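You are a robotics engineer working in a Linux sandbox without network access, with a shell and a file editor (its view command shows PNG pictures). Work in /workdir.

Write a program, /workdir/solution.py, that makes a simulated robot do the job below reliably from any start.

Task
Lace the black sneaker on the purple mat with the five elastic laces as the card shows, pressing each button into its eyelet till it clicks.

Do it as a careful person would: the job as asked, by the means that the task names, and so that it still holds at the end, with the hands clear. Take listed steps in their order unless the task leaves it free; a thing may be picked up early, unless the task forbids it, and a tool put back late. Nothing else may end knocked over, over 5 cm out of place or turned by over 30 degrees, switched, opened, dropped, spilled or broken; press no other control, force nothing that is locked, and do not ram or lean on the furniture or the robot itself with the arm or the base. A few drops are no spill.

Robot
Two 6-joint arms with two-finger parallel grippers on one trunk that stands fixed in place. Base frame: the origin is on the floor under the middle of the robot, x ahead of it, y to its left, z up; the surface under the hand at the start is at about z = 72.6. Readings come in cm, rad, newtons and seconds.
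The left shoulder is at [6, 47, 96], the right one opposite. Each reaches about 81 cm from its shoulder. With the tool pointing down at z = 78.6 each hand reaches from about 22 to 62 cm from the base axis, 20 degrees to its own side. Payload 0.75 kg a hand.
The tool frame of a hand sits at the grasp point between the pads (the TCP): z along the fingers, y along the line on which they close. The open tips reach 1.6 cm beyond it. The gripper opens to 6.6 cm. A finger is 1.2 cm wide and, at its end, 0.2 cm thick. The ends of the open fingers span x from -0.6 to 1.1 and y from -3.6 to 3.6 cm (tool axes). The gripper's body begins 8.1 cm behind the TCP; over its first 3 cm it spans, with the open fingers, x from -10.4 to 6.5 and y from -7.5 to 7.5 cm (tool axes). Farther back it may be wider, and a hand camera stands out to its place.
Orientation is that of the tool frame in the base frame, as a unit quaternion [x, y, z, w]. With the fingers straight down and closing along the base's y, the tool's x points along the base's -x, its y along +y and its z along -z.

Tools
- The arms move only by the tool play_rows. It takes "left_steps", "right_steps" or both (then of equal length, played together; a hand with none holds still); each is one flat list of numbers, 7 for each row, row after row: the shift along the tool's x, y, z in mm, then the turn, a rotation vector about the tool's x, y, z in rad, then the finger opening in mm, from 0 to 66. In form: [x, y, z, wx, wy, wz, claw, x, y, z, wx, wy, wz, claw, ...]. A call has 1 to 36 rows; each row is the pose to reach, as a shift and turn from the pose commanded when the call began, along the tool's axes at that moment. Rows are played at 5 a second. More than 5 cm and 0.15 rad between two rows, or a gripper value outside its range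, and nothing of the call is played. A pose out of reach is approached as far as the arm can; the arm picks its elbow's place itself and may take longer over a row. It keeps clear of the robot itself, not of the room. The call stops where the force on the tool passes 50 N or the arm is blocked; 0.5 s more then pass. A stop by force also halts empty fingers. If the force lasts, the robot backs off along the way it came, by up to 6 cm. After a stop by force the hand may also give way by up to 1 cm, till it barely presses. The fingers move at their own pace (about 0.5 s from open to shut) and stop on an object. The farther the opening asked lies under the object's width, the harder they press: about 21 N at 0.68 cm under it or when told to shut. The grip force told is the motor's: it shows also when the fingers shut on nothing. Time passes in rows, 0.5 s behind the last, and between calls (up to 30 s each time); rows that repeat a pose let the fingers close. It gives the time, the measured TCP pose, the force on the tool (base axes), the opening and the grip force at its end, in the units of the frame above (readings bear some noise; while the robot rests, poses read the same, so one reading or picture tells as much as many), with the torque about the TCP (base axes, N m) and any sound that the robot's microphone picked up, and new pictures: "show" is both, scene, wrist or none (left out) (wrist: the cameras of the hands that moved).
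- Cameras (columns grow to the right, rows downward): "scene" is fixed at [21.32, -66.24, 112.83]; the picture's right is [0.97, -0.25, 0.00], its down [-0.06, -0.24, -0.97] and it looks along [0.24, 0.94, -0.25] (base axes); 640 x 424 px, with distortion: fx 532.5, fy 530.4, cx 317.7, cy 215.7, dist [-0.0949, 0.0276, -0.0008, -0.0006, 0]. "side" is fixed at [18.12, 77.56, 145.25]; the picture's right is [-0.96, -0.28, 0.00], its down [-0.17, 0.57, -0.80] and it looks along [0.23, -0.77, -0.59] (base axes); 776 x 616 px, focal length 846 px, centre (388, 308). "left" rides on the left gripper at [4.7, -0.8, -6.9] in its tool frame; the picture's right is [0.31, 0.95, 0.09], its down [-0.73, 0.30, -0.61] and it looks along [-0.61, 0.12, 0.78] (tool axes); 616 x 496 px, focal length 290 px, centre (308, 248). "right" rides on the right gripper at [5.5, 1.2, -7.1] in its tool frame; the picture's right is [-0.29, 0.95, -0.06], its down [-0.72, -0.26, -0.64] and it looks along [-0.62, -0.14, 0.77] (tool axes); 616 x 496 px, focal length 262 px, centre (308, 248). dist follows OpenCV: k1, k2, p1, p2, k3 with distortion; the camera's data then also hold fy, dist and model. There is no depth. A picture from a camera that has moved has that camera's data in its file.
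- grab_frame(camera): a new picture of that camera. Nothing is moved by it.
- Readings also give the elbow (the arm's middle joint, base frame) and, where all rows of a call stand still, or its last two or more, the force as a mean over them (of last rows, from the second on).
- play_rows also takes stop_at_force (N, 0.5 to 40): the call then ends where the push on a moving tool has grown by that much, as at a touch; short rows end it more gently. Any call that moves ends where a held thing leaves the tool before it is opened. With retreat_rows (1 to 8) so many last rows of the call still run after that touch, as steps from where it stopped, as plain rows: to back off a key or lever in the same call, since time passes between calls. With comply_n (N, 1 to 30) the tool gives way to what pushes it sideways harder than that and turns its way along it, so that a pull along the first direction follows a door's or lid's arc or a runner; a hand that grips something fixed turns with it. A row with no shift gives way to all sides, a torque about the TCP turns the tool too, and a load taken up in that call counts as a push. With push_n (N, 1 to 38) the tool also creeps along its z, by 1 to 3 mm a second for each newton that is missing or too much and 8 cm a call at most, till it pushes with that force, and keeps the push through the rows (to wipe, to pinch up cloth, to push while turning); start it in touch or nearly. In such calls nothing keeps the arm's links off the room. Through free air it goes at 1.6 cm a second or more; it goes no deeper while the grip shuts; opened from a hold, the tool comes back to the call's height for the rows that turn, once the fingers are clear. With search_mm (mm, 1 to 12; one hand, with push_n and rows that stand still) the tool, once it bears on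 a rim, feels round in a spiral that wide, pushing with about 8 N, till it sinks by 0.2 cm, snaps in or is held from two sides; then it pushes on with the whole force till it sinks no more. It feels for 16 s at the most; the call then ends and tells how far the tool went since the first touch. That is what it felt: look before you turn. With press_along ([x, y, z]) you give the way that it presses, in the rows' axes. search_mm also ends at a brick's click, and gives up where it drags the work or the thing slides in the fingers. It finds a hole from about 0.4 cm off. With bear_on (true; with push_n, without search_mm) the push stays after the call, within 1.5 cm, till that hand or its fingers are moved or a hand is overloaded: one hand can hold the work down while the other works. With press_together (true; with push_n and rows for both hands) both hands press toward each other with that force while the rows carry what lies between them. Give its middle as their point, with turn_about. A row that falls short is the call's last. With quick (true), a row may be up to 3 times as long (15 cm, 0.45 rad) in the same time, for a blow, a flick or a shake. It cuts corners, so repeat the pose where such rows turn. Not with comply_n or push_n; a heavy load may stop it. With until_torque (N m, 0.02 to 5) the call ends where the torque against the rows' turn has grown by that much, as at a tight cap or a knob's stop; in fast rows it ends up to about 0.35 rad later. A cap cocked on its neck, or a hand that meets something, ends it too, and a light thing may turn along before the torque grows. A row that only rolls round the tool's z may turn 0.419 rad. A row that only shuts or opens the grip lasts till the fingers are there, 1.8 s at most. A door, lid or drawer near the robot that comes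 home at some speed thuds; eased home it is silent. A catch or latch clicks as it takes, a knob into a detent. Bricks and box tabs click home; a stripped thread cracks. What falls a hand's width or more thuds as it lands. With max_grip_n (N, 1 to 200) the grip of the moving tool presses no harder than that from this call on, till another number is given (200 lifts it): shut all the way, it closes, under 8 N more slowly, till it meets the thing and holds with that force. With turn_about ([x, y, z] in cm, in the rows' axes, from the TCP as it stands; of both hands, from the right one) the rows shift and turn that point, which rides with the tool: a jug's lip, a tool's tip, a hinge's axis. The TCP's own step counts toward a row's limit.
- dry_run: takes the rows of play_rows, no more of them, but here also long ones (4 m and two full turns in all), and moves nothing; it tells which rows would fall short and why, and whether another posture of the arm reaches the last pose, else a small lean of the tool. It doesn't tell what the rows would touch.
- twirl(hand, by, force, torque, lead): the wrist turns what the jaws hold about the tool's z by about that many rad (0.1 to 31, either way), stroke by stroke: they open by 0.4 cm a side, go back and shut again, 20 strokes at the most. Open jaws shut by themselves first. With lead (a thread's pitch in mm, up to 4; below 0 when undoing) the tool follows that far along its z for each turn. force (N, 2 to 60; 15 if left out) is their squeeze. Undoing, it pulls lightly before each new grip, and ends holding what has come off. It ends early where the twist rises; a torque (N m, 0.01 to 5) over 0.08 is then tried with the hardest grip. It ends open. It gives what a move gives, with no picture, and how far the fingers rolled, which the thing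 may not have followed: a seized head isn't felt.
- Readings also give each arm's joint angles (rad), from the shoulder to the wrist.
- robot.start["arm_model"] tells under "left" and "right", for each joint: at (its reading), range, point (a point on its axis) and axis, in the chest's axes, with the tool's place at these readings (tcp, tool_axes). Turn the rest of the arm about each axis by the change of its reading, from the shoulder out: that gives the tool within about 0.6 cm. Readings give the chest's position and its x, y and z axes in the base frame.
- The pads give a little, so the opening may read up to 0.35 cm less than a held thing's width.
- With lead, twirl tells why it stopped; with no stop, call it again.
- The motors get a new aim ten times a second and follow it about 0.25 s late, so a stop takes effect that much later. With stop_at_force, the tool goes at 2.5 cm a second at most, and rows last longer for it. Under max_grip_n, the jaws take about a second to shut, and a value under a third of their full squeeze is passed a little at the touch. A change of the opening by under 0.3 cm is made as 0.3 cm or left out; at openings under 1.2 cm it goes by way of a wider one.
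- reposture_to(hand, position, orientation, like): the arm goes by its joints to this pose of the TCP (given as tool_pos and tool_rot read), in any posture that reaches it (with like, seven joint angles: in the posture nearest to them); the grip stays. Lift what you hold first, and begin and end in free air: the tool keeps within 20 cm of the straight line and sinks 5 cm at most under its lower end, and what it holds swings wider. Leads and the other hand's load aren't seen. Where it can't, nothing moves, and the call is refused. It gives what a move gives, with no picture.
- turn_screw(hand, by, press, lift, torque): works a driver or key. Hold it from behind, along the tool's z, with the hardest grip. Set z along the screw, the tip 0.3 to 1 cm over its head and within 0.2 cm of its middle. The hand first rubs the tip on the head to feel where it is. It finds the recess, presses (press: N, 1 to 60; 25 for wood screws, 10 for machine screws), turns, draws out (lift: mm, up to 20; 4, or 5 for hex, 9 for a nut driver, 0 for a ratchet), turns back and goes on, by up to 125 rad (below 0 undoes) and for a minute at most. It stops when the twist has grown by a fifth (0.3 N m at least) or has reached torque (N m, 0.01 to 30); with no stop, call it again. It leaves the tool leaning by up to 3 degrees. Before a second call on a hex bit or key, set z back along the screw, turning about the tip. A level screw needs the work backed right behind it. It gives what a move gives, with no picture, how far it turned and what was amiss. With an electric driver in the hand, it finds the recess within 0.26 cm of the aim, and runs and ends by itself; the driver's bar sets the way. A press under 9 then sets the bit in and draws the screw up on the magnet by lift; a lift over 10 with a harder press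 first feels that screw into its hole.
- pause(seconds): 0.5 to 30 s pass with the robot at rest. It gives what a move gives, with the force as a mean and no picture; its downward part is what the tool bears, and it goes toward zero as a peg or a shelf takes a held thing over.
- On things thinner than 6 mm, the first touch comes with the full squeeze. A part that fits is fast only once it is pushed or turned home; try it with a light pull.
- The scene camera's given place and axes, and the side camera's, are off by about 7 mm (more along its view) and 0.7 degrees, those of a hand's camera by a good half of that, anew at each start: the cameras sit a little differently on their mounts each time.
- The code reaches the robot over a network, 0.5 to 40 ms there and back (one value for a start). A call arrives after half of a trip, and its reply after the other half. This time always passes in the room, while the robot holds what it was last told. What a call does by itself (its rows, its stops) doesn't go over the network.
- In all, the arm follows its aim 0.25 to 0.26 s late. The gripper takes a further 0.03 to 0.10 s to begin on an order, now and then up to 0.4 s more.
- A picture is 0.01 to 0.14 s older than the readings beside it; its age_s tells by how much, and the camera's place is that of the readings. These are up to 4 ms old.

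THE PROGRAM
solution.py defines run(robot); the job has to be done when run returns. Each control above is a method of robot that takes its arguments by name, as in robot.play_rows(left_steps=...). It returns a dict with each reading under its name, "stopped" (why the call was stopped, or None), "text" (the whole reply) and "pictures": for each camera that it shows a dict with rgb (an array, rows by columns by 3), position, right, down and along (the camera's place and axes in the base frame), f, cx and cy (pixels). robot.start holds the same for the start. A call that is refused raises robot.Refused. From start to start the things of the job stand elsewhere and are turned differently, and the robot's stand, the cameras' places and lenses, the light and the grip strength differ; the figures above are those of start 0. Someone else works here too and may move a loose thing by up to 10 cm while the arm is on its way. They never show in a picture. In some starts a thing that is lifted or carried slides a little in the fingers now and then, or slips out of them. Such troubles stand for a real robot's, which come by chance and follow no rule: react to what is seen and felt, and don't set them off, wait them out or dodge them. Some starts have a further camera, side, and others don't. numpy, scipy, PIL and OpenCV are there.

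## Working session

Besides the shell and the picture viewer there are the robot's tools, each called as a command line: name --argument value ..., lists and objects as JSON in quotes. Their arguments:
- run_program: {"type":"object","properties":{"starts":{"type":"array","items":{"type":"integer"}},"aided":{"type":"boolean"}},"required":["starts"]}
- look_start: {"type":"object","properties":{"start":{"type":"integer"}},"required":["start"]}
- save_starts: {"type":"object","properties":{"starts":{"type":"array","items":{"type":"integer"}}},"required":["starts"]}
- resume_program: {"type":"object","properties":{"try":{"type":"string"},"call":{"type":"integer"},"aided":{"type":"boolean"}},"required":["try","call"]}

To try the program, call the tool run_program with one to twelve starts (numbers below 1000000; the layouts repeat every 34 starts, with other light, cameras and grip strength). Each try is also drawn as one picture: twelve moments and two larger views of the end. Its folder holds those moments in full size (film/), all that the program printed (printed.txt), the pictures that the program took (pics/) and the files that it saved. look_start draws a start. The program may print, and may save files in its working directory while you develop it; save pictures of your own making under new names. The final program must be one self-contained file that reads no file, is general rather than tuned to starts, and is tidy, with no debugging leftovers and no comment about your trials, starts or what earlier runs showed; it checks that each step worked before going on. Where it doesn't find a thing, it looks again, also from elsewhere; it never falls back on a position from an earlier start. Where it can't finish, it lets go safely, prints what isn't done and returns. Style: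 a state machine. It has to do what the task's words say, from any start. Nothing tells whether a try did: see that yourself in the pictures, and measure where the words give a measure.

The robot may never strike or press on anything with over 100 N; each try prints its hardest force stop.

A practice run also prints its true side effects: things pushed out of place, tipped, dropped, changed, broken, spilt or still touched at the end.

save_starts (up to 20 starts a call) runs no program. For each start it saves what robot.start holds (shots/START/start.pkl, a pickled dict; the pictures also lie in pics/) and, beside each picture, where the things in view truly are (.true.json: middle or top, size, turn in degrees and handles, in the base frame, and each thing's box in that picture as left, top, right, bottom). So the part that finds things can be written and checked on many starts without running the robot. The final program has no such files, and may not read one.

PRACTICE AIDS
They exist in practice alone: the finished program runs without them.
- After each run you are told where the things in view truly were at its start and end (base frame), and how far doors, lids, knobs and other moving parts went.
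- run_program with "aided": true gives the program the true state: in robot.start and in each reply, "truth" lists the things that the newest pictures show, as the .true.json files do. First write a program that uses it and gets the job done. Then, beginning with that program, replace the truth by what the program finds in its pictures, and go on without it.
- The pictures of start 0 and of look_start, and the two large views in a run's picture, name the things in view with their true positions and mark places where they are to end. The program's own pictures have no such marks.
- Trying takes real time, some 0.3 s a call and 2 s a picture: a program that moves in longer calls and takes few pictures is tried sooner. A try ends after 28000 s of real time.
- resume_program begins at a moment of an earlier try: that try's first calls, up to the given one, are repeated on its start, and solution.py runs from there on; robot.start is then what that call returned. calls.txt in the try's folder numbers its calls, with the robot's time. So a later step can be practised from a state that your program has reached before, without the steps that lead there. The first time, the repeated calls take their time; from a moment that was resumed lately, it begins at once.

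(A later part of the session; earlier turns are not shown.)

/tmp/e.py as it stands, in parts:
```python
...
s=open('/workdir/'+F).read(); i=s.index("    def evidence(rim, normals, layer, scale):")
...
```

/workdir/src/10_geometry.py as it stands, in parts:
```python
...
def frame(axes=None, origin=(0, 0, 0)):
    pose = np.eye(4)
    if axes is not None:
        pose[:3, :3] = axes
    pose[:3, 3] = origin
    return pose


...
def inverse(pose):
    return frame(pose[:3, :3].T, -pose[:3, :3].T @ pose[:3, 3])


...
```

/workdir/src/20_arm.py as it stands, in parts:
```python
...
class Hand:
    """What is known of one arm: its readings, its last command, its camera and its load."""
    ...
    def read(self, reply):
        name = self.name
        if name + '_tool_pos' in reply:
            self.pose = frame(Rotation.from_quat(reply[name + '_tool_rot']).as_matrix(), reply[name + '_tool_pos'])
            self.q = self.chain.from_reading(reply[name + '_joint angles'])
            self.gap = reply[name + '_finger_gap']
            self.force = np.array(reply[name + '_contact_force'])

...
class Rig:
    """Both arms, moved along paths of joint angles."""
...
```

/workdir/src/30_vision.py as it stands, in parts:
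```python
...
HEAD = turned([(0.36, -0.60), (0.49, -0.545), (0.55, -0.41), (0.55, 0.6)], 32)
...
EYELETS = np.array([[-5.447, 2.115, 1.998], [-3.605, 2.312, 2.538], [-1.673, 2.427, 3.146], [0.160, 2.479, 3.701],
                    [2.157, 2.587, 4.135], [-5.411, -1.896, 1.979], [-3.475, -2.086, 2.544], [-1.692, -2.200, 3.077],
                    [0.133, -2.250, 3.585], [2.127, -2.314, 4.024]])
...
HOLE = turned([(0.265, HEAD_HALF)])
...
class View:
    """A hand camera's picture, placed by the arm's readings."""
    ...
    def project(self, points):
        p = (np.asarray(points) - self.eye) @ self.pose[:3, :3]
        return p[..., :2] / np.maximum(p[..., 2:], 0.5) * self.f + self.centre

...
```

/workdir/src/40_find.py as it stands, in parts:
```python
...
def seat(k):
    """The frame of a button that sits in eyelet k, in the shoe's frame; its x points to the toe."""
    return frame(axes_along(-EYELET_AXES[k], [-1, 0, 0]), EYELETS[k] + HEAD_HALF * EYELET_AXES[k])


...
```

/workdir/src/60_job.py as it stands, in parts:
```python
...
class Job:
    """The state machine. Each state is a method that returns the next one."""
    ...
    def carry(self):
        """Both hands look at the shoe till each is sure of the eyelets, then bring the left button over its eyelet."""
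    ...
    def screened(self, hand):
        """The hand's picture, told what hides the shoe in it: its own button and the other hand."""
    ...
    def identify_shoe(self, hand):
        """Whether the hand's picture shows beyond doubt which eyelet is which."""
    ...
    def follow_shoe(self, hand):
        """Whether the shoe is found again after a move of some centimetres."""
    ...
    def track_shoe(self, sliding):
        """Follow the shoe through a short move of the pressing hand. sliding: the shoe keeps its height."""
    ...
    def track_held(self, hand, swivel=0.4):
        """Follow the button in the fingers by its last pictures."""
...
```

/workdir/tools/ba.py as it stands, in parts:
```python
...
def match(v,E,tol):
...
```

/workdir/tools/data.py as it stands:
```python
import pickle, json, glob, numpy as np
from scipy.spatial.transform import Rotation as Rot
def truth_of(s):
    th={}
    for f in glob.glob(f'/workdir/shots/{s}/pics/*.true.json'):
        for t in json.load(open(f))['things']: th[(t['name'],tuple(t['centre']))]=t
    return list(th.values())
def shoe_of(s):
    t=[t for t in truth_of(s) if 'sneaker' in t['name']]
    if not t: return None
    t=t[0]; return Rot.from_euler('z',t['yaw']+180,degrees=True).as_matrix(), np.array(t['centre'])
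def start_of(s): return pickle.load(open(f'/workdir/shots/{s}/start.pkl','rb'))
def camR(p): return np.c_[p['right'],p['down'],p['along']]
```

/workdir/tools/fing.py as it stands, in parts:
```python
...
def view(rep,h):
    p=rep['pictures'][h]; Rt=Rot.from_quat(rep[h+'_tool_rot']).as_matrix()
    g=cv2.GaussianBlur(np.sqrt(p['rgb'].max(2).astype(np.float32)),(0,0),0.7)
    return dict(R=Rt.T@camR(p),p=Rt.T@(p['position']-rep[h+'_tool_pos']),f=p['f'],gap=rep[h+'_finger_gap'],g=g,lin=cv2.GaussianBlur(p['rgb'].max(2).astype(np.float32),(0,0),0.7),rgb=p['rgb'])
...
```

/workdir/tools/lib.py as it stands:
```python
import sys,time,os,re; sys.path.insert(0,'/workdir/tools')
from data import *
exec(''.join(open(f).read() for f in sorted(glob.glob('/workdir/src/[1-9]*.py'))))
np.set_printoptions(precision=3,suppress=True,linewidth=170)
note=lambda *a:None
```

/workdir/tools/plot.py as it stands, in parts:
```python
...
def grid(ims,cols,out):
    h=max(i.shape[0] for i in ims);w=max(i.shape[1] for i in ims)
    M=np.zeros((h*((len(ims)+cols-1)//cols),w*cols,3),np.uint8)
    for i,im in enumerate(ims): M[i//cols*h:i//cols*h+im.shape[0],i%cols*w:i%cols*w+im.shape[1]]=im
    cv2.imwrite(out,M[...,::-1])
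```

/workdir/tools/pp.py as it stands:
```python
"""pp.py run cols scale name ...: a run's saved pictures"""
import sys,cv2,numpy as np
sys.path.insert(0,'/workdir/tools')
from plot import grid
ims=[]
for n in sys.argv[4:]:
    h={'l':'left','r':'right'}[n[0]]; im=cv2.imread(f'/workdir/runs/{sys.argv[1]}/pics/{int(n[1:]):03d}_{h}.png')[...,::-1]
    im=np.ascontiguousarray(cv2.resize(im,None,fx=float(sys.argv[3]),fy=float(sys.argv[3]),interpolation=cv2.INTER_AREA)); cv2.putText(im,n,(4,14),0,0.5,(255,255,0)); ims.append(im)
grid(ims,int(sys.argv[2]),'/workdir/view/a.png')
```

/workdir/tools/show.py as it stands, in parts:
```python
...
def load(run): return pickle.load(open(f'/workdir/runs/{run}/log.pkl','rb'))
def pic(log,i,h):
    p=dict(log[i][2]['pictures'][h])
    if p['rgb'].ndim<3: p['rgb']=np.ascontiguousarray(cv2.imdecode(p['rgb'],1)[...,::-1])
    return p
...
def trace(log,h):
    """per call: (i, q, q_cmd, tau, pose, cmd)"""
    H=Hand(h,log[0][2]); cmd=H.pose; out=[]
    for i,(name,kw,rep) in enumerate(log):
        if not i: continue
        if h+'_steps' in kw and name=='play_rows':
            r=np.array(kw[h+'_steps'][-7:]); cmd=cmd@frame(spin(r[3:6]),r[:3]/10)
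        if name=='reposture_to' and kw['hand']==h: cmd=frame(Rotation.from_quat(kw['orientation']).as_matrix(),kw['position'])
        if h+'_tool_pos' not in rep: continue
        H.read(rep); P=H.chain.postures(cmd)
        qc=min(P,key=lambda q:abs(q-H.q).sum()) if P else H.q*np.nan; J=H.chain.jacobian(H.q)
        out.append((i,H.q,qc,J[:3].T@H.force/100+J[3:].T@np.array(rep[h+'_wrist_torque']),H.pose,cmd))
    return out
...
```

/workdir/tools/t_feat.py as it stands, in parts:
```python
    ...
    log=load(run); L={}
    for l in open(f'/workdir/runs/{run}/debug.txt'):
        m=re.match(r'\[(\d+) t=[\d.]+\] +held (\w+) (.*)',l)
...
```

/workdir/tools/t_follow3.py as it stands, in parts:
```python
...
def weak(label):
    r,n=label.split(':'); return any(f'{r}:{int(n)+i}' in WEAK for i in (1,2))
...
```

```bash
cd /workdir && sed -n '1,3p;108,150p' runs/040_start262/calls.txt | cut -c1-220; ls runs/040_start262/pics/*.png | xargs -n1 basename | sed 's/.png//' | sed -n '70,125p' | tr '\n' ' '; cat tools/d.sh; cat tools/t_follow3.py; cat tools/t_follow.py
```

```text
1 3.7 s play_rows
2 7.1 s play_rows
3 8.1 s play_rows
108 230.7 s play_rows
109 233.0 s play_rows
110 235.1 s play_rows
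111 236.3 s play_rows
112 238.4 s play_rows
113 240.6 s play_rows
114 241.5 s play_rows
115 243.9 s play_rows
116 245.9 s play_rows
117 246.9 s play_rows
118 247.9 s play_rows
119 250.5 s play_rows
120 251.5 s play_rows
121 252.7 s play_rows
122 254.1 s play_rows
123 255.2 s play_rows
124 256.7 s play_rows
125 259.1 s play_rows
126 260.4 s play_rows
127 261.9 s play_rows
128 264.2 s play_rows
129 265.2 s play_rows
130 266.6 s play_rows
131 268.4 s play_rows
132 269.6 s play_rows
133 270.6 s play_rows
134 271.5 s play_rows
135 272.5 s play_rows
136 274.9 s play_rows
137 277.2 s play_rows
138 278.5 s play_rows
139 279.5 s play_rows
140 280.7 s play_rows
141 282.0 s play_rows
142 283.5 s play_rows
143 285.8 s play_rows
144 288.2 s play_rows
145 289.2 s play_rows
146 290.2 s play_rows
147 291.2 s play_rows
148 292.4 s play_rows
149 293.9 s play_rows
150 295.1 s play_rows
103_right 107_left 107_right 108_left 108_right 110_left 110_right 111_left 112_left 113_left 114_left 115_left 117_left 118_left 119_left 120_left 121_left 122_right 123_right 126_right 127_right 129_right 130_right 133_right 134_right 136_right 137_right 139_right 141_right 143_right 144_right 145_right 146_right 147_right 148_right 150_right 151_right 153_right 154_right 156_right 157_right 160_right 161_right 162_right 163_right 164_right 165_right 166_right 167_right 168_right 169_right 171_right 172_right 173_right 174_right 175_right #!/bin/bash
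# d.sh run first last [pattern]: debug lines between two calls
awk -v a=$2 -v b=$3 '{n=substr($1,2)+0; if(n>=a&&n<=b)print}' /workdir/runs/$1/debug.txt | grep -E "${4:-\] [a-zA-Z]}" | sed -E 's/ t=[0-9.]*//; s/  +/ /g; s/\[ /[/g; s/ \]/]/g; s/([ [-])0\./\1./g' | cut -c1-${W:-170}
exec(open('/workdir/tools/t_follow.py').read().split("if __name__")[0])
old={}; exec(''.join(open(f).read() for f in sorted(glob.glob('/workdir/old/v040/[1-4]*.py'))),old)
C=pickle.load(open('/tmp/turns.pkl','rb'))
WEAK='031_start100:49 031_start100:122 031_start79:53 031_start79:55 031_start96:46 031_start99:101 032_start117:50 032_start148:44 032_start148:107 033_start123:41 033_start124:35 033_start127:91 033_start171:39 033_start171:93 035_start205:38 035_start211:124 035_start226:38 037_start219:34 037_start219:154 037_start220:105 038_start219:37 038_start219:87 038_start220:302 038_start247:43 041_start253:38 041_start253:88 041_start262:38'.split()
def weak(label):
    r,n=label.split(':'); return any(f'{r}:{int(n)+i}' in WEAK for i in (1,2))
def draw(v,poses,laced,label):
    im=np.clip(v.rgb*1.5,0,255).astype(np.uint8)
    for pose,col in poses:
        for k in range(10):
            uv=v.project(carry(pose@seat(k),HEAD if k in laced else HOLE)); cv2.polylines(im,[np.round(cv2.convexHull(uv.astype(np.float32))*16).astype(np.int32)],True,col,1,cv2.LINE_AA,4)
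    im=np.ascontiguousarray(im[:300,170:470]); cv2.putText(im,label,(4,290),0,0.5,(255,255,0)); return im
if __name__=='__main__':
  ims=[]
  for label,views,guess,laced,k in C:
    if not (label in sys.argv[1:] if sys.argv[1:] else weak(label)): continue
    a=b=guess; s=''
    for d in views:
        v=view_of(d); f=old['find_shoe'](v,a,laced,1.4,0); g=find_shoe(v,b,laced,REACH if 'REACH' in globals() else 1.4,0)
        ok=lambda f: f.seen and len(f.missed)<=len(f.seen)
        a=f.pose if ok(f) else a; b=g.pose if ok(g) else b
        s+=' | %d-%d %.1f %.1f > %d-%d %.1f %.1f d%.1f'%(len(f.seen),len(f.missed),f.score,f.lead,len(g.seen),len(g.missed),g.score,g.lead,np.linalg.norm(carry(f.pose,EYELETS[k])-carry(g.pose,EYELETS[k])))
        ims.append(draw(v,[(f.pose,(255,0,0)),(g.pose,(0,255,0))],laced,label))
    print(label,k,s)
  grid(ims[:20],4,'/workdir/view/a.png')
"""Collect the looks of turn_in as (label, screened views, guess, laced, eyelet) in /tmp/turns.pkl"""
exec(open('/workdir/tools/show.py').read())
def cases(run):
    log=load(run); S=pickle.load(open(f'/workdir/runs/{run}/states.pkl','rb')); out=[]
    for a,b in zip(S,S[1:]):
        if a[1]!='turn_in': continue
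        _,attrs,_,hands=pickle.loads(a[2]); job=Job.__new__(Job); job.rig=Rig.__new__(Rig)
        H=[Hand(h,log[0][2]) for h in('left','right')]; job.rig.left,job.rig.right=H; job.rise=None
        for h,d in zip(H,hands): vars(h).update(d)
        views=[]
        for i in range(a[0]+1,b[0]+1):
            for h in H: h.read(log[i][2])
            if 'right' in log[i][2]['pictures']:
                H[1].view=View(pic(log,i,'right'),H[1]); v=job.screened(H[1]); v.rgb=log[i][2]['pictures']['right']['rgb']; views.append(vars(v))
        out.append((f'{run}:{a[0]}',views,H[1].shoe,attrs['laced'],attrs['eyelet']['@right']))
    return out
def view_of(d):
    v=View.__new__(View); vars(v).update(d); v.layers={}; v.rgb=np.ascontiguousarray(cv2.imdecode(d['rgb'],1)[...,::-1]); return v
if __name__=='__main__':
    C=[]
    for r in sorted(glob.glob('/workdir/runs/0[34]*/states.pkl')):
        run=r.split('/')[-2]
        if run[:3] in('031','032','033','035','037','038','041'): C+=cases(run)
    pickle.dump(C,open('/tmp/turns.pkl','wb')); print(len(C))
```

```bash
cd /workdir && sed -n '/def sample/,$p' src/30_vision.py
```

```text
    def sample(self, name, uv, outside=None):
        mode = {'mode': 'nearest'} if outside is None else {'cval': outside}
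        return map_coordinates(self.layer(name), [uv[..., 1], uv[..., 0]], order=1, **mode)

    def fall(self, name, inner, outer):
        """By how much a layer falls from inner to outer; 'any' counts every change of colour."""
        if name == 'any':
            return np.sqrt(sum(self.fall(channel, inner, outer) ** 2 for channel in range(3)) / 2)
        return self.sample(name, inner) - self.sample(name, outer)

    def inside(self, points, margin=3):
        uv = self.project(points)
        size = np.array(self.rgb.shape[1::-1])
        return (self.depth(points) > 2) & np.all((uv > margin) & (uv < size - 1 - margin), axis=-1)

    def clear(self, points, margin=0.06):
        """Which points are in the picture and not behind the hand's own fingers or the screens (balls in the tool frame)."""
        back = inverse(self.tool)
        eye, ends = carry(back, self.eye), carry(back, points)
        seen = self.inside(points)
        for side in (-1, 1):
            walls = np.array([[0, 0, 1], [1, 0, 0.20], [-1, 0, 0.36], [0, -side, -0.097], [0, side, 0.44]])
            limits = walls @ [0, side * self.gap / 2, TIP_Z] + np.array([0, 0.91, 0.08, 0, 0.16]) + margin
            rate = (ends - eye) @ walls.T
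            part = (limits - walls @ eye) / np.where(abs(rate) < 1e-9, 1e-9, rate)
            enter = np.where(rate < 0, part, 0).max(axis=-1)
            leave = np.where(rate >= 0, part, 1).min(axis=-1)
            seen &= enter >= np.minimum(leave, 1)
        for middle, radius in self.screens:
            seen &= ~behind(eye, ends, middle, radius)
        return seen

    def outline(self, points, spacing=2.5):
        """Points along the outline of a convex body, and the outward directions there in the picture."""
        uv = self.project(points)
        hull = cv2.convexHull(uv.astype(np.float32), returnPoints=False).ravel()
        hull = np.r_[hull, hull[0]]
        edges = np.diff(uv[hull], axis=0)
        run = np.r_[0, np.cumsum(np.linalg.norm(edges, axis=1) + 1e-9)]
        count = int(np.clip(run[-1] / spacing, 12, 160))
        at = (np.arange(count) + 0.5) / count * run[-1]
        k = np.searchsorted(run, at) - 1
        part = ((at - run[k]) / np.diff(run)[k])[:, None]
        depth = self.depth(points)[:, None]
        part = part * depth[hull[k]] / (part * depth[hull[k]] + (1 - part) * depth[hull[k + 1]])
        rim = points[hull[k]] + part * (points[hull[k + 1]] - points[hull[k]])
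        normals = unit(edges[k][:, ::-1] * [1, -1] + 1e-9)
        return rim, normals * np.sign(((self.project(rim) - uv.mean(axis=0)) * normals).sum(axis=1))[:, None]

    def edges(self, name, uv, normals, reach):
        """Along each normal, where the layer falls most steeply, and by how much."""
        along = np.arange(-reach - 1, reach + 1.01, 0.25)
        line = uv[:, None] + along[:, None] * normals[:, None]
        fall = self.fall(name, line[:, :-8], line[:, 8:])
        best = fall.argmax(axis=1)
        k = np.clip(best, 1, fall.shape[1] - 2)
        a, b, c = (fall[np.arange(len(uv)), k + i] for i in (-1, 0, 1))
        place = along[k + 4] + 0.125 * np.clip((a - c) / np.minimum(a - 2 * b + c, -1e-6), -1, 1)
        return place, np.where(best == k, b, 0.0)


class Fit:
    """A pose fitted to outlines, with the number of points in sight on each part and the share of them that lie on an edge."""

    def __init__(self, pose, support, counts):
        self.pose, self.support, self.counts = pose, support, counts
        self.seen, self.missed, self.score, self.lead = [], [], 0.0, 0.0


def fit_outlines(parts, guess, sigma, reaches, expected=None, mask=None):
    """Move a rigid body till its outlines lie on the edges in the pictures.

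    parts: (view, layer, points of a convex part in the body's frame); sigma: how far the body may
    lie from expected, along and about its own axes; mask(view, points): which points can be seen.
    """
    pose, expected = guess, guess if expected is None else expected
    prior = np.diag(1 / np.asarray(sigma, float) ** 2)
    for reach in reaches:
        information, support, counts = prior.copy(), [], []
        error = inverse(pose) @ expected
        pull = prior @ np.r_[error[:3, 3], spin_of(error[:3, :3])]
        for view, layer, points in parts:
            rim, normals = view.outline(carry(pose, points))
            seen = view.clear(rim) if mask is None else mask(view, rim)
            rim, normals = rim[seen], normals[seen]
            counts.append(len(rim))
            if len(rim) < 4:
                support.append(0.0)
                continue
            uv = view.project(rim)
            place, fall = view.edges(layer, uv, normals, reach)
            good = fall > np.clip(0.25 * np.percentile(fall, 75), 4, 14)
            weight = good / (1 + (place / (0.3 * reach)) ** 2) / 0.6 ** 2
            support.append(float(np.mean(good & (abs(place) < 1.0))))
            slope = np.column_stack([((view.project(rim + 0.01 * axis) - uv) * normals).sum(axis=1) / 0.01
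                                     for axis in pose[:3, :3].T])
            jac = np.hstack([slope, np.cross(carry(inverse(pose), rim), slope)])
            information += (jac.T * weight) @ jac
            pull += (jac.T * weight) @ place
        step = np.linalg.solve(information, pull)
        pose = pose @ frame(spin(step[3:]), step[:3])
    return Fit(pose, np.array(support), np.array(counts))


def find_camera_fix(views):
    """From pictures of the open fingers: how the camera truly sits on the hand, and how well that fits."""
    views = [view.in_hand(np.eye(4)) for view in views]
    eye = views[0].eye
    start = frame(None, eye)
    parts = [(view, 'dark', finger_corners(view.gap, side, 3.2) - eye) for view in views for side in (-1, 1)]
    axes = axes_along([TIP_X, 0, TIP_Z] - eye)
    ticks = np.arange(-1.3, 1.31, 0.1)
    across = np.array(list(itertools.product(ticks, ticks))) @ axes[:, :2].T
    found = []
    for depth in np.arange(-2.0, 2.01, 0.2):
        total = np.zeros(len(across))
        for view, layer, points in parts:
            rim, normals = view.outline(points + eye + depth * axes[:, 2], 5.0)
            keep = rim[:, 2] - depth * axes[2, 2] > TIP_Z - 2.4
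            uv = view.project(rim[keep] + across[:, None])
            fall = view.fall(layer, uv - 2.5 * normals[keep], uv + 2.5 * normals[keep])
            total += np.tanh(fall / 50).mean(axis=1)
        found.append((total.max(), shifted(start, depth * axes[:, 2] + across[total.argmax()])))
    fits = []
    for _, pose in sorted(found, key=lambda f: -f[0])[:6]:
        def near_tip(view, points, lift=pose[2, 3] - eye[2]):
            return view.inside(points) & (points[..., 2] - lift > TIP_Z - 2.4)
        fits.append(fit_outlines(parts, pose, [0.6] * 3 + [0.007] * 3, (4, 3, 2, 2, 2), start, near_tip))
    fit = max(fits, key=lambda f: f.support.mean())
    return inverse(fit.pose @ inverse(start)), min(fit.support[0::2].max(), fit.support[1::2].max())
```

```bash
cd /workdir && python3 tools/pp.py 040_start262 4 0.62 r107 r110 r122 r123 r126 r127 r129 r130
```

```text
(no output)
```

View /workdir/view/a.png

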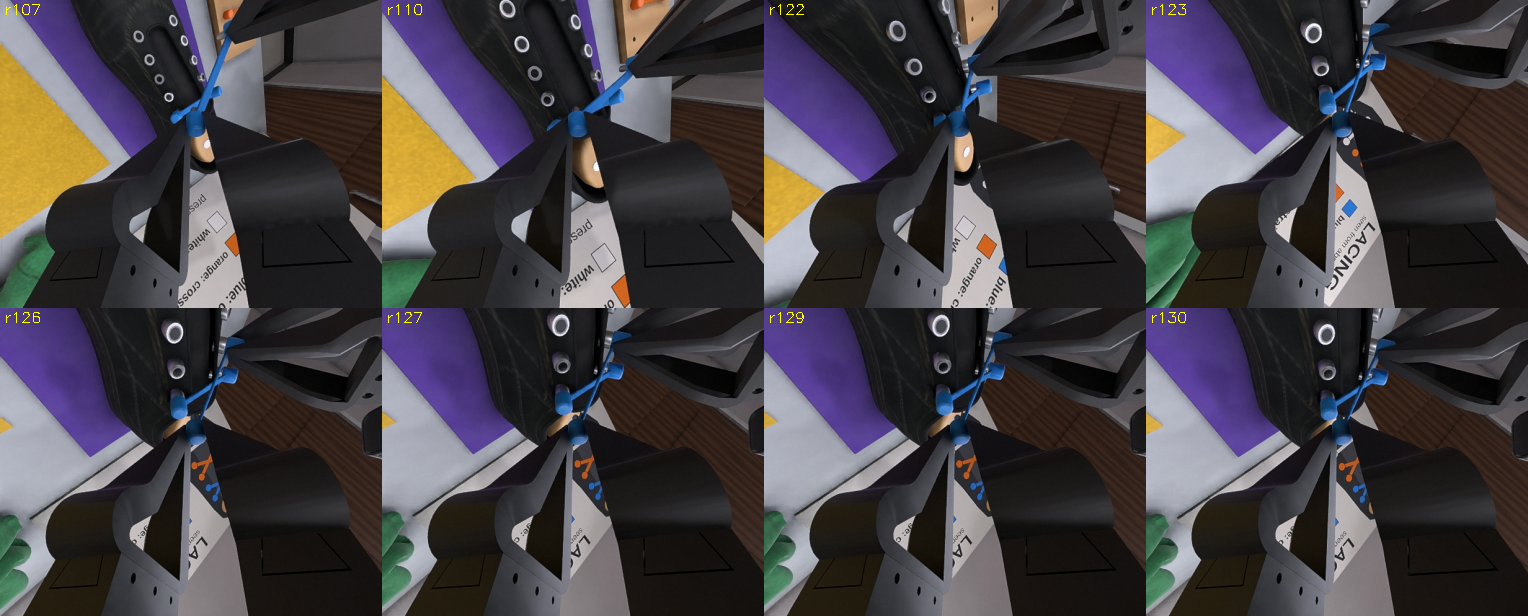

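```bash
cd /workdir && cp old/v040/[1-9]*.py src/ && cat tools/show.py | head -30 && cat runs/040_start262/pics/122_right.json && cat > tools/t_262.py <<'EOF'
exec(open('/workdir/tools/show.py').read())
import json
R='/workdir/runs/040_start262/pics/'
log=load('041_start262'); S=pickle.load(open('/workdir/runs/041_start262/states.pkl','rb'))
a=[s for s in S if s[1]=='turn_in'][1]; print(a[:2])
_,attrs,_,hands=pickle.loads(a[2]); job=Job.__new__(Job); job.rig=Rig.__new__(Rig)
H=[Hand(h,log[0][2]) for h in('left','right')]; job.rig.left,job.rig.right=H; job.rise=None; job.rig.hands=tuple(H)
mount={h.name:View(pic(log,0,h.name),h).mount for h in H}
for h,d in zip(H,hands): vars(h).update(d); h.sightings=[]
job.laced={4:'blue',8:'blue'}; job.colour='blue'; job.eyelet={H[0]:3,H[1]:9}
def note(*a):
    with np.printoptions(precision=2,suppress=True,linewidth=200): print(*[round(x,2) if isinstance(x,float) else x for x in a])
def take(n,h):
    d=json.load(open(R+f'{n:03d}_{h.name}.json')); d=d.get('camera',d) if isinstance(d.get('camera'),dict) else d
    d['rgb']=np.ascontiguousarray(cv2.imread(R+f'{n:03d}_{h.name}.png')[...,::-1])
    axes=Rotation.from_matrix(np.column_stack([d['right'],d['down'],d['along']])).as_matrix()
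    h.pose=frame(axes,d['position'])@inverse(mount[h.name]); h.view=View(d,h)
def draw(v,poses,laced,label):
    im=np.clip(v.rgb*1.5,0,255).astype(np.uint8)
    for pose,col in poses:
        for k in range(10):
            uv=v.project(carry(pose@seat(k),HEAD if k in laced else HOLE)); cv2.polylines(im,[np.round(cv2.convexHull(uv.astype(np.float32))*16).astype(np.int32)],True,col,1,cv2.LINE_AA,4)
    im=np.ascontiguousarray(im[:300,170:470]); cv2.putText(im,label,(4,290),0,0.5,(255,255,0)); return im
ims=[]
for n,nl in((107,107),(108,108),(110,110),(122,121),(123,121),(126,121),(127,121),(129,121)):
    take(nl,H[0]); take(n,H[1]); before=H[1].shoe
    if n==122: job.laced[3]='blue'; H[0].held=None
    print('---',n)
    if n==107: job.identify_shoe(H[0]); job.track_held(H[1]); job.identify_shoe(H[1])
    elif n<122: job.follow_shoe(H[0]); job.follow_shoe(H[1])
    else: print(job.follow_shoe(H[1]) or job.identify_shoe(H[1]))
    ims.append(draw(H[1].view,[(before,(255,0,0)),(H[1].shoe,(0,255,0))],job.laced,str(n)))
grid(ims,4,'/workdir/view/a.png')
EOF
python3 tools/t_262.py
```

```text
exec(open('/workdir/tools/lib.py').read())
from plot import grid
def load(run): return pickle.load(open(f'/workdir/runs/{run}/log.pkl','rb'))
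def pic(log,i,h):
    p=dict(log[i][2]['pictures'][h])
    if p['rgb'].ndim<3: p['rgb']=np.ascontiguousarray(cv2.imdecode(p['rgb'],1)[...,::-1])
    return p
def view_at(log,i,h,fix=None):
    H=Hand(h,log[0][2])
    for j in range(i+1): H.read(log[j][2])
    if fix is not None: H.camera_fix=fix
    H.view=View(pic(log,i,h),H); return H
def fixof(run,h): return pickle.loads(pickle.load(open(f'/workdir/runs/{run}/states.pkl','rb'))[-1][2])[3][h=='right']['camera_fix']
def camfix(log,h,idx=(0,1,2)): return find_camera_fix([view_at(log,i,h).view for i in idx])[0]
def crop(view,centre,r,k,bodies=(),label='',gain=1.0):
    c=np.round(centre).astype(int)
    M=np.array([[k,0,(r-c[0]+0.5)*k-0.5],[0,k,(r-c[1]+0.5)*k-0.5]],float)
    im=cv2.warpAffine(np.clip(view.rgb*float(gain),0,255).astype(np.uint8),M,(2*r*k,2*r*k),flags=cv2.INTER_CUBIC)
    for pts,col in bodies:
        uv=view.project(pts)*k+M[:,2]
        cv2.polylines(im,[np.round(cv2.convexHull(uv.astype(np.float32))*16).astype(np.int32)],True,col,1,cv2.LINE_AA,4)
    cv2.putText(im,label,(4,14),0,0.5,(255,255,0)); return im
def trace(log,h):
    """per call: (i, q, q_cmd, tau, pose, cmd)"""
    H=Hand(h,log[0][2]); cmd=H.pose; out=[]
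    for i,(name,kw,rep) in enumerate(log):
        if not i: continue
        if h+'_steps' in kw and name=='play_rows':
            r=np.array(kw[h+'_steps'][-7:]); cmd=cmd@frame(spin(r[3:6]),r[:3]/10)
        if name=='reposture_to' and kw['hand']==h: cmd=frame(Rotation.from_quat(kw['orientation']).as_matrix(),kw['position'])
{"position": [36.18, -16.12, 90.3], "right": [0.1988, 0.5502, 0.811], "down": [0.6043, -0.7203, 0.3405], "along": [0.7715, 0.4224, -0.4757], "f": 269.9, "cx": 308.0, "cy": 248.0, "age_s": 0.051}(49, 'turn_in')
--- 107
identify left 4 [-0.21  0.15 -0.12  0.03  0.02  0.02] [0, 1, 2, 3, 4, 6, 7] [8] 3.1 2.49
  held right 0.96 [ 0.33 -0.03  1.22] 34.32 [ 1.01 -0.03  2.23] 0.54
identify right 4 [ 1.79  1.57  0.51  0.12 -0.05  0.02] [0, 1, 2, 3, 4, 5, 6, 7] [8, 9] 3.06 1.99
--- 108Traceback (most recent call last):
  File "/workdir/tools/t_262.py", line 30, in <module>
    elif n<122: job.follow_shoe(H[0]); job.follow_shoe(H[1])
                ~~~~~~~~~~~~~~~^^^^^^
  File "<string>", line 1693, in follow_shoe
  File "<string>", line 1757, in track_held
  File "<string>", line 911, in fit_held
TypeError: 'NoneType' object is not subscriptable
```

```bash
cd /workdir && grep -E "STATE|SETBACK" runs/041_start262/debug.txt | head -32 | cut -c1-70 | tr '\n' ';'; sed -i "s/a=\[s for s in S if s\[1\]=='turn_in'\]\[1\]/a=[s for s in S if s[1]=='carry'][1]/" tools/t_262.py && python3 tools/t_262.py
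```

```text
[0 t=0.0] STATE calibrate;[1 t=3.7] STATE survey;[4 t=11.7] STATE choose;[4 t=11.7] STATE locate_block;[5 t=14.6] STATE pick;[12 t=32.3] STATE offer;[14 t=37.8] STATE catch;[23 t=61.0] STATE carry;[26 t=70.1] STATE press;[36 t=84.2] STATE let_go;[36 t=84.2] STATE steady;[37 t=85.2] STATE turn_in;[39 t=93.2] STATE press;[48 t=105.0] SETBACK the eyelet is not where it was;[48 t=105.0] STATE recover;[49 t=106.2] STATE turn_in;[51 t=121.0] STATE press;[80 t=159.3] STATE let_go;[88 t=179.4] STATE choose;[88 t=179.4] STATE pick;[96 t=194.8] STATE offer;[98 t=200.1] STATE catch;[105 t=221.7] STATE carry;[108 t=230.4] STATE press;[120 t=246.7] STATE let_go;[120 t=246.7] STATE steady;[121 t=248.0] STATE turn_in;[123 t=255.7] STATE press;[132 t=268.1] STATE let_go;[140 t=288.5] STATE choose;[140 t=288.5] STATE pick;[147 t=303.6] STATE offer;(105, 'carry')
--- 107
identify left 4 [-0.21  0.15 -0.12  0.03  0.02  0.02] [0, 1, 2, 3, 4, 6, 7] [8] 3.1 2.07
  held right 0.96 [ 0.33 -0.03  1.21] 21.13 [ 0.77 -0.03  2.35] 0.54
identify right 4 [-0.92  1.18  0.4   0.04  0.01  0.04] [0, 1, 2, 3, 4, 5, 6, 7] [8, 9] 3.17 1.71
--- 108
  held left 0.96 [0.37 0.07 1.36] 21.18 [0.81 0.07 2.5 ] 0.47
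follow left [ 0.07 -0.01 -0.04 -0.02  0.01 -0.01] [0, 1, 2, 3, 7] [8] 1.71 1.92
  held right 0.96 [0.33 0.   1.21] 23.99 [0.83 0.   2.33] 0.49
follow right [ 0.   -0.15  0.03 -0.    0.   -0.  ] [0, 1, 2, 3, 4, 5, 6, 7] [8] 3.68 4.03
--- 110
  held left 0.96 [0.37 0.07 1.36] 24.04 [0.86 0.07 2.48] 0.43
follow left [ 0.04 -0.08  0.11 -0.01 -0.03 -0.  ] [1, 2, 3, 4] [8] 1.1 1.47
  held right 0.96 [ 0.33 -0.03  1.21] 23.99 [ 0.83 -0.03  2.33] 0.54
follow right [ 0.08  0.   -0.02  0.    0.    0.01] [1, 2, 3, 5, 7] [8] 2.23 3.16
--- 122
  held right 0.96 [0.32 0.   1.2 ] 26.86 [0.87 0.   2.28] 0.53
follow right [ 0.48 -0.18  0.28 -0.   -0.03 -0.02] [1, 2, 4, 6, 7] [8] 1.8 2.15
True
--- 123
  held right 0.96 [ 0.32 -0.03  1.2 ] 26.86 [ 0.87 -0.03  2.28] 0.57
follow right [-0.31 -0.89  0.49 -0.07  0.02 -0.04] [7] [8, 9] -0.48 0.46
identify right 4 [ 1.98 -0.47  0.42  0.02  0.03  0.  ] [3, 7] [6, 8] 0.02 0.25
identify right 13 [ 1.98 -0.47  0.42  0.02  0.03  0.  ] [3, 7] [6, 8] 0.15 0.38
False
--- 126
  held right 0.96 [ 0.32 -0.03  1.2 ] 26.86 [ 0.87 -0.03  2.28] 0.56
follow right [-0.01 -0.48  0.32 -0.05 -0.04 -0.03] [] [7, 8, 9] -0.82 0.05
identify right 4 [ 2.13 -0.66  0.55 -0.03 -0.04 -0.02] [1, 3, 7] [8] 0.04 0.21
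identify right 13 [ 2.13 -0.66  0.55 -0.03 -0.04 -0.02] [1, 3, 7] [8] 0.17 0.24
False
--- 127
  held right 0.96 [ 0.32 -0.03  1.2 ] 26.86 [ 0.87 -0.03  2.28] 0.56
follow right [-0.02 -0.57  0.35 -0.05 -0.03 -0.03] [] [8, 9] -0.76 0.17
identify right 4 [ 2.46 -0.31  0.01 -0.02  0.04 -0.06] [] [8] -0.51 0.24
identify right 13 [ 2.46 -0.31  0.01 -0.02  0.04 -0.06] [] [8] -0.33 0.17
False
--- 129
  held right 0.96 [ 0.32 -0.03  1.2 ] 26.86 [ 0.87 -0.03  2.28] 0.54
follow right [-0.04 -0.6   0.3  -0.05 -0.02 -0.02] [] [8, 9] -0.77 0.01
identify right 4 [ 1.93 -0.38  0.4   0.02  0.05  0.  ] [3, 7] [8] 0.28 0.89
identify right 13 [ 1.93 -0.38  0.4   0.02  0.05  0.  ] [3, 7] [8] 0.41 1.02
False
```

View /workdir/view/a.png

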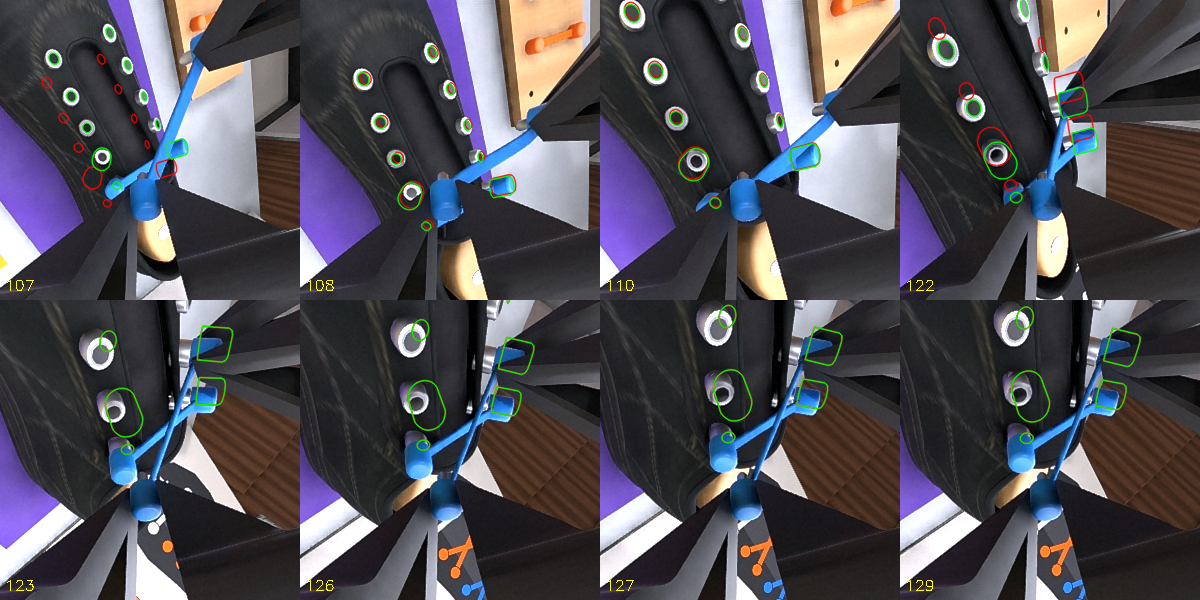

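```bash
cd /workdir && python3 - <<'EOF'
s=open('tools/t_262.py').read()
s=s.replace("if s[1]=='carry'][1]","if s[1]=='carry'][0]").replace("job.laced={4:'blue',8:'blue'}","job.laced={}").replace("{H[0]:3,H[1]:9}","{H[0]:4,H[1]:8}")
s=s[:s.index('ims=[]')]+'''
ims=[]
job.hand=H[1]; job.rig.clicked=False
for n,nl in((34,34),(36,36),(37,37),(53,52),(54,52),(56,52),(57,52),(58,52),(59,52),(61,52),(65,52),(70,52)):
    take(nl,H[0]); take(n,H[1]); before=H[1].shoe
    if n==53: job.laced[4]='blue'; H[0].held=None
    print('---',n)
    if n==34: job.identify_shoe(H[0]); job.track_held(H[1]); job.identify_shoe(H[1])
    elif n<53: job.follow_shoe(H[0]); job.follow_shoe(H[1])
    elif n<56: print(job.follow_shoe(H[1]) or job.identify_shoe(H[1]))
    else:
        try: job.track_shoe(False)
        except Setback as e: print(e)
    ims.append(draw(H[1].view,[(before,(255,0,0)),(H[1].shoe,(0,255,0))],job.laced,str(n)))
grid(ims,4,'/workdir/view/a.png')
'''
open('tools/t_262b.py','w').write(s)
EOF
python3 tools/t_262b.py | grep -v held
```

```text
(23, 'carry')
--- 34
identify left 4 [ 0.59  0.92 -0.65  0.02  0.04 -0.01] [0, 1, 2, 3, 4, 5, 6, 7, 8, 9] [] 5.37 4.34
identify right 4 [ 0.53  0.3   0.07  0.01  0.03 -0.  ] [0, 1, 2, 3, 5, 6, 7, 8] [] 4.39 2.21
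--- 36
follow left [ 0.2  -0.04  0.16 -0.   -0.    0.  ] [1, 2, 3, 4, 8, 9] [] 2.95 2.72
follow right [ 0.18 -0.24 -0.01 -0.   -0.   -0.01] [0, 1, 2, 3, 4, 5, 6, 7, 8, 9] [] 5.39 4.74
--- 37
follow left [ 0.05 -0.06  0.09 -0.   -0.02 -0.  ] [2, 4, 9] [] 1.46 2.14
follow right [ 0.08 -0.05  0.04  0.   -0.01 -0.  ] [1, 2, 3, 4, 5, 6, 7, 8, 9] [] 4.49 4.94
--- 53
follow right [ 0.63 -0.03  0.33  0.01 -0.02 -0.02] [1, 6, 7, 8, 9] [] 2.42 1.26
True
--- 54
follow right [ 0.42 -0.5  -0.11  0.   -0.01 -0.01] [6, 8, 9] [] 1.43 0.67
True
--- 56
  shoe right [ 0.01 -0.04 -0.   -0.01 -0.   -0.  ] [5, 6, 7, 8, 9] []
--- 57
  shoe right [-0.06  0.08  0.27 -0.    0.01 -0.01] [] [5, 6]
--- 58
  shoe right [-0.01  0.08 -0.01 -0.02 -0.01 -0.01] [5, 6, 7, 8] []
--- 59
  shoe right [ 0.09  0.07  0.3   0.    0.02 -0.01] [] [5, 6, 7]
--- 61
  shoe right [-0.    0.04  0.29  0.    0.02 -0.  ] [] [5, 6, 7]
--- 65
  shoe right [-0.   -0.08 -0.03  0.01  0.01 -0.  ] [8, 9] []
--- 70
  shoe right [-0.29  0.13  0.36  0.02 -0.02  0.02] [] [7, 8]
the eyelet is not where it was
```

View /workdir/view/a.png

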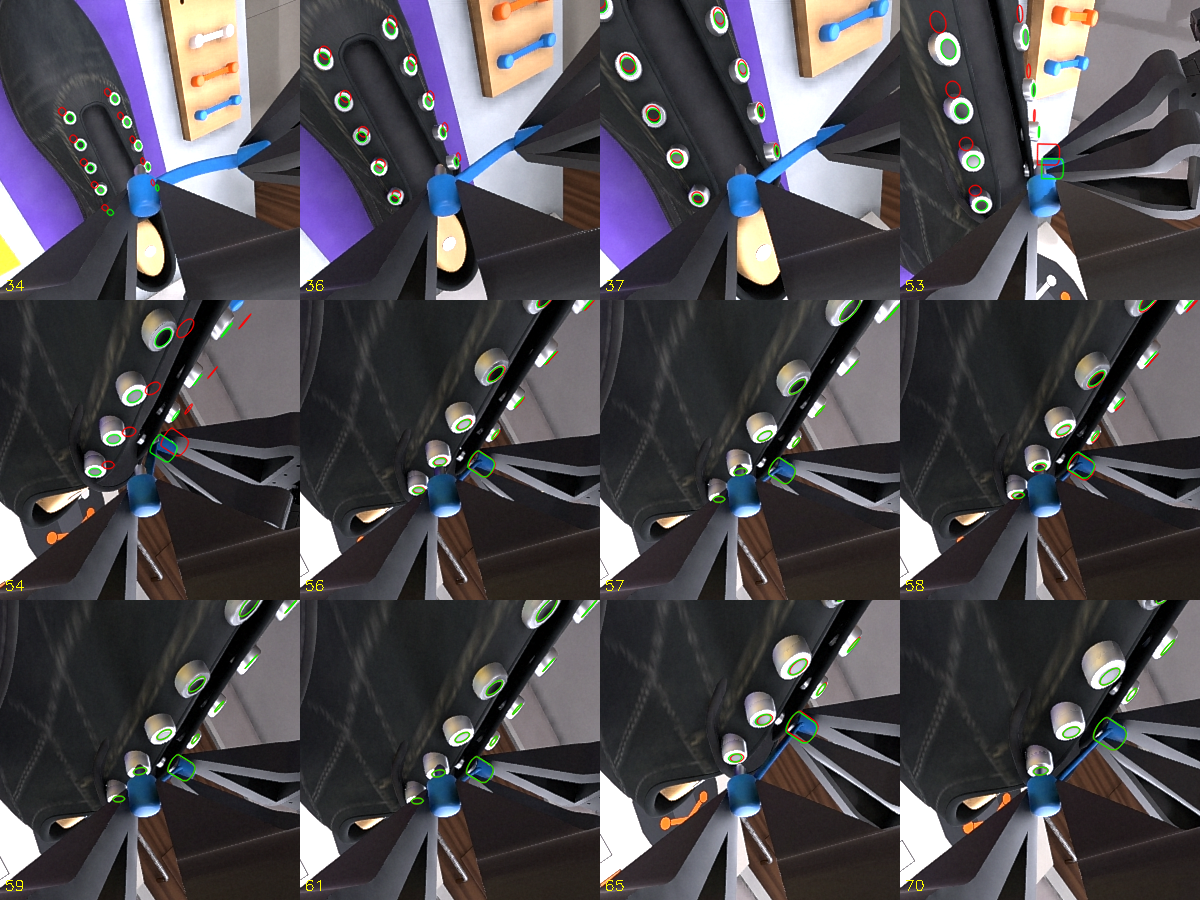

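```bash
cd /workdir && nproc && free -g | head -2 && cat tools/lib.py && cat > tools/t_track.py <<'EOF'
"""Collect every track_shoe look of the debug runs as sequences in /tmp/tracks.pkl"""
exec(open('/workdir/tools/show.py').read())
import re,json
def cases(run):
    log=load(run); S=pickle.load(open(f'/workdir/runs/{run}/states.pkl','rb')); out=[]
    calls={}
    for l in open(f'/workdir/runs/{run}/debug.txt'):
        m=re.match(r'\[(\d+) t=[\d.]+\]   shoe (\w+) \[([^\]]*)\]',l)
        if m:
            o=np.array(m[3].split(),float); calls.setdefault(int(m[1]),[]).append(bool(np.all(abs(o[2:5])<0.006)))
    for a,b in zip(S,S[1:]):
        if a[1]!='press': continue
        _,attrs,_,hands=pickle.loads(a[2]); job=Job.__new__(Job); job.rig=Rig.__new__(Rig)
        H=[Hand(h,log[0][2]) for h in('left','right')]; job.rig.left,job.rig.right=H; job.rise=None
        for h,d in zip(H,hands): vars(h).update(d)
        hand=H[attrs['hand']=='@right']; views=[]
        for i in range(a[0]+1,b[0]+1):
            for h in H: h.read(log[i][2])
            if hand.name in log[i][2]['pictures'] and i in calls:
                hand.view=View(pic(log,i,hand.name),hand); v=job.screened(hand); v.rgb=log[i][2]['pictures'][hand.name]['rgb']
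                views.append((i,vars(v),calls[i][0] and len(views)>=2))
        out.append((f'{run}:{a[0]}',views,hand.shoe,attrs['laced'],attrs['eyelet'][attrs['hand']]))
    return out
def view_of(d):
    v=View.__new__(View); vars(v).update(d); v.layers={}; v.rgb=np.ascontiguousarray(cv2.imdecode(d['rgb'],1)[...,::-1]); return v
def draw(v,poses,laced,label,box=(slice(0,300),slice(170,470))):
    im=np.clip(v.rgb*1.0,0,255).astype(np.uint8)
    for pose,col in poses:
        for k in range(10):
            uv=v.project(carry(pose@seat(k),HEAD if k in laced else HOLE)); cv2.polylines(im,[np.round(cv2.convexHull(uv.astype(np.float32))*16).astype(np.int32)],True,col,1,cv2.LINE_AA,4)
    im=np.ascontiguousarray(im[box]); cv2.putText(im,label,(4,im.shape[0]-8),0,0.45,(255,255,0)); return im
if __name__=='__main__':
    import multiprocessing as mp
    runs=[r.split('/')[-2] for r in sorted(glob.glob('/workdir/runs/0[34]*/states.pkl'))]
    C=sum(mp.Pool().map(cases,[r for r in runs if r[:3] in('031','032','033','035','037','038','041')]),[])
    exec(open('/workdir/tools/t_262b.py').read().split('ims=[]')[0].split('\n',1)[1])
    job.laced={}; job.hand=H[1]; views=[]
    for n,nl in((34,34),(36,36),(37,37),(53,52),(54,52),*[(n,52) for n in (56,57,58,59,61,62,63,64,65,67,68,69,70,72,73,74)]):
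        take(nl,H[0]); take(n,H[1])
        if n==53: job.laced[4]='blue'; H[0].held=None
        if n==34: job.identify_shoe(H[0]); job.track_held(H[1]); job.identify_shoe(H[1])
        elif n<53: job.follow_shoe(H[0]); job.follow_shoe(H[1])
        elif n<56: job.follow_shoe(H[1])
        else:
            v=job.screened(H[1]); v.rgb=cv2.imencode('.png',np.ascontiguousarray(v.rgb[...,::-1]))[1]; v.layers={}; views.append((n,vars(v),n>57))
    C.append(('040_start262:54',views,H[1].shoe,job.laced,8))
    pickle.dump(C,open('/tmp/tracks.pkl','wb')); print(len(C),sum(len(c[1]) for c in C))
EOF
time OMP_NUM_THREADS=1 python3 tools/t_track.py | tail -1
```

```text
2
               total        used        free      shared  buff/cache   available
Mem:               3           0           3           0           0           3
import sys,time,os,re; sys.path.insert(0,'/workdir/tools')
from data import *
exec(''.join(open(f).read() for f in sorted(glob.glob('/workdir/src/[1-9]*.py'))))
np.set_printoptions(precision=3,suppress=True,linewidth=170)
note=lambda *a:None
740 8885
real	0m23.584s
user	0m33.133s
sys	0m4.679s
```

```bash
cd /workdir && cat > tools/t_track2.py <<'EOF'
"""t_track2.py name [srcdir] [subset.txt]: replay the tracks; saves /tmp/tr_name.pkl"""
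exec(open('/workdir/tools/t_track.py').read().split("if __name__")[0])
import types
if sys.argv[2:]: exec(''.join(open(f).read() for f in sorted(glob.glob(sys.argv[2]+'/[1-9]*.py'))))
C=pickle.load(open('/tmp/tracks.pkl','rb'))
def replay(n):
    global note
    label,views,guess,laced,k=C[n]; out=[]
    job=Job.__new__(Job); h=job.hand=Hand.__new__(Hand); h.name='x'; h.shoe=guess; job.eyelet={h:k}; job.laced=laced; job.rig=types.SimpleNamespace(clicked=False); job.screened=lambda h:h.view
    for i,d,sliding in views:
        h.view=view_of(d); got=[]; note=lambda *a:got.append(a); lost=False; before=h.shoe
        try: job.track_shoe(sliding)
        except Setback: lost=True
        out.append(dict(i=i,pose=h.shoe,before=before,seen=got[-1][3],missed=got[-1][4],lost=lost,searched='ring' in h.view.layers,uv=h.view.project(carry(h.shoe,EYELETS[k]))))
    return label,(k,out)
if __name__=='__main__':
    import multiprocessing as mp
    cv2.setNumThreads(1)
    want=open(sys.argv[3]).read().split() if sys.argv[3:] else None
    pickle.dump(dict(mp.Pool(2).map(replay,[n for n,c in enumerate(C) if not want or c[0] in want],4)),open(f'/tmp/tr_{sys.argv[1]}.pkl','wb'))
EOF
time OMP_NUM_THREADS=1 OPENBLAS_NUM_THREADS=1 timeout 570 python3 tools/t_track2.py old old/v040
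```

```text
real	5m4.272s
user	9m53.525s
sys	0m2.375s
```

```bash
cd /workdir && cat > tools/t_track3.py <<'EOF'
"""t_track3.py name ...: statistics of replays"""
exec(open('/workdir/tools/lib.py').read())
T=[pickle.load(open(f'/tmp/tr_{n}.pkl','rb')) for n in sys.argv[1:]]
keys=[l for l in T[0] if all(l in t for t in T)]
def jump(f,k): return np.linalg.norm(carry(f['pose'],EYELETS[k])-carry(f['before'],EYELETS[k]))
for n,t in zip(sys.argv[1:],T):
    F=[(l,t[l][0],f) for l in keys for f in t[l][1]]; J=np.array([jump(f,k) for l,k,f in F])
    print(n,len(F),'seen %.2f missed %.3f'%(np.mean([len(f['seen']) for _,_,f in F]),np.mean([len(f['missed']) for _,_,f in F])),'none',sum(not f['seen'] for _,_,f in F),'searched',sum(f['searched'] for _,_,f in F),'lost',sum(f['lost'] for _,_,f in F),'jump rms %.3f'%np.sqrt(np.mean(J**2)),'>0.4',(J>0.4).sum(),'>0.7',(J>0.7).sum(),'>1.2',(J>1.2).sum())
    print('   ',' '.join(f"{l}@{f['i']}:{j:.1f}" for (l,k,f),j in zip(F,J) if j>0.8)[:900])
if len(T)==1:
    t=T[0]; weak=[l for l in keys if any(f['searched'] or not f['seen'] or jump(f,t[l][0])>0.6 for f in t[l][1])]
    open('/tmp/weak.txt','w').write(' '.join(weak)); print(len(weak),sum(len(t[l][1]) for l in weak), np.bincount([t[l][0] for l in weak]))
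EOF
python3 tools/t_track3.py old; python3 - <<'EOF'
import pickle
t=pickle.load(open('/tmp/tr_old.pkl','rb'))
for l in ('040_start262:54','041_start262:39'): print(l,[(f['i'],f['seen'],f['missed']) for f in t[l][1]])
EOF
```

```text
old 8885 seen 4.24 missed 0.428 none 111 searched 136 lost 2 jump rms 0.060 >0.4 7 >0.7 0 >1.2 0
    
51 855 [18  1  1  3  0  3  1  1  8 15]
040_start262:54 [(56, [5, 6, 7, 8, 9], []), (57, [], [5, 6]), (58, [5, 6, 7], []), (59, [5, 6, 7], []), (61, [5, 6, 7], []), (62, [5, 6, 7, 8], []), (63, [6, 7, 8, 9], []), (64, [6, 7, 8, 9], []), (65, [7, 8, 9], []), (67, [7, 8, 9], []), (68, [7, 8, 9], []), (69, [7, 8, 9], []), (70, [7, 8], []), (72, [8], []), (73, [6, 8], []), (74, [6, 8], [])]
041_start262:39 [(40, [7, 8], []), (41, [7, 8], []), (42, [7, 8], []), (43, [7], []), (44, [7], []), (45, [7], []), (46, [7], [5]), (47, [], [5, 6, 7, 9]), (48, [7], [5])]
```

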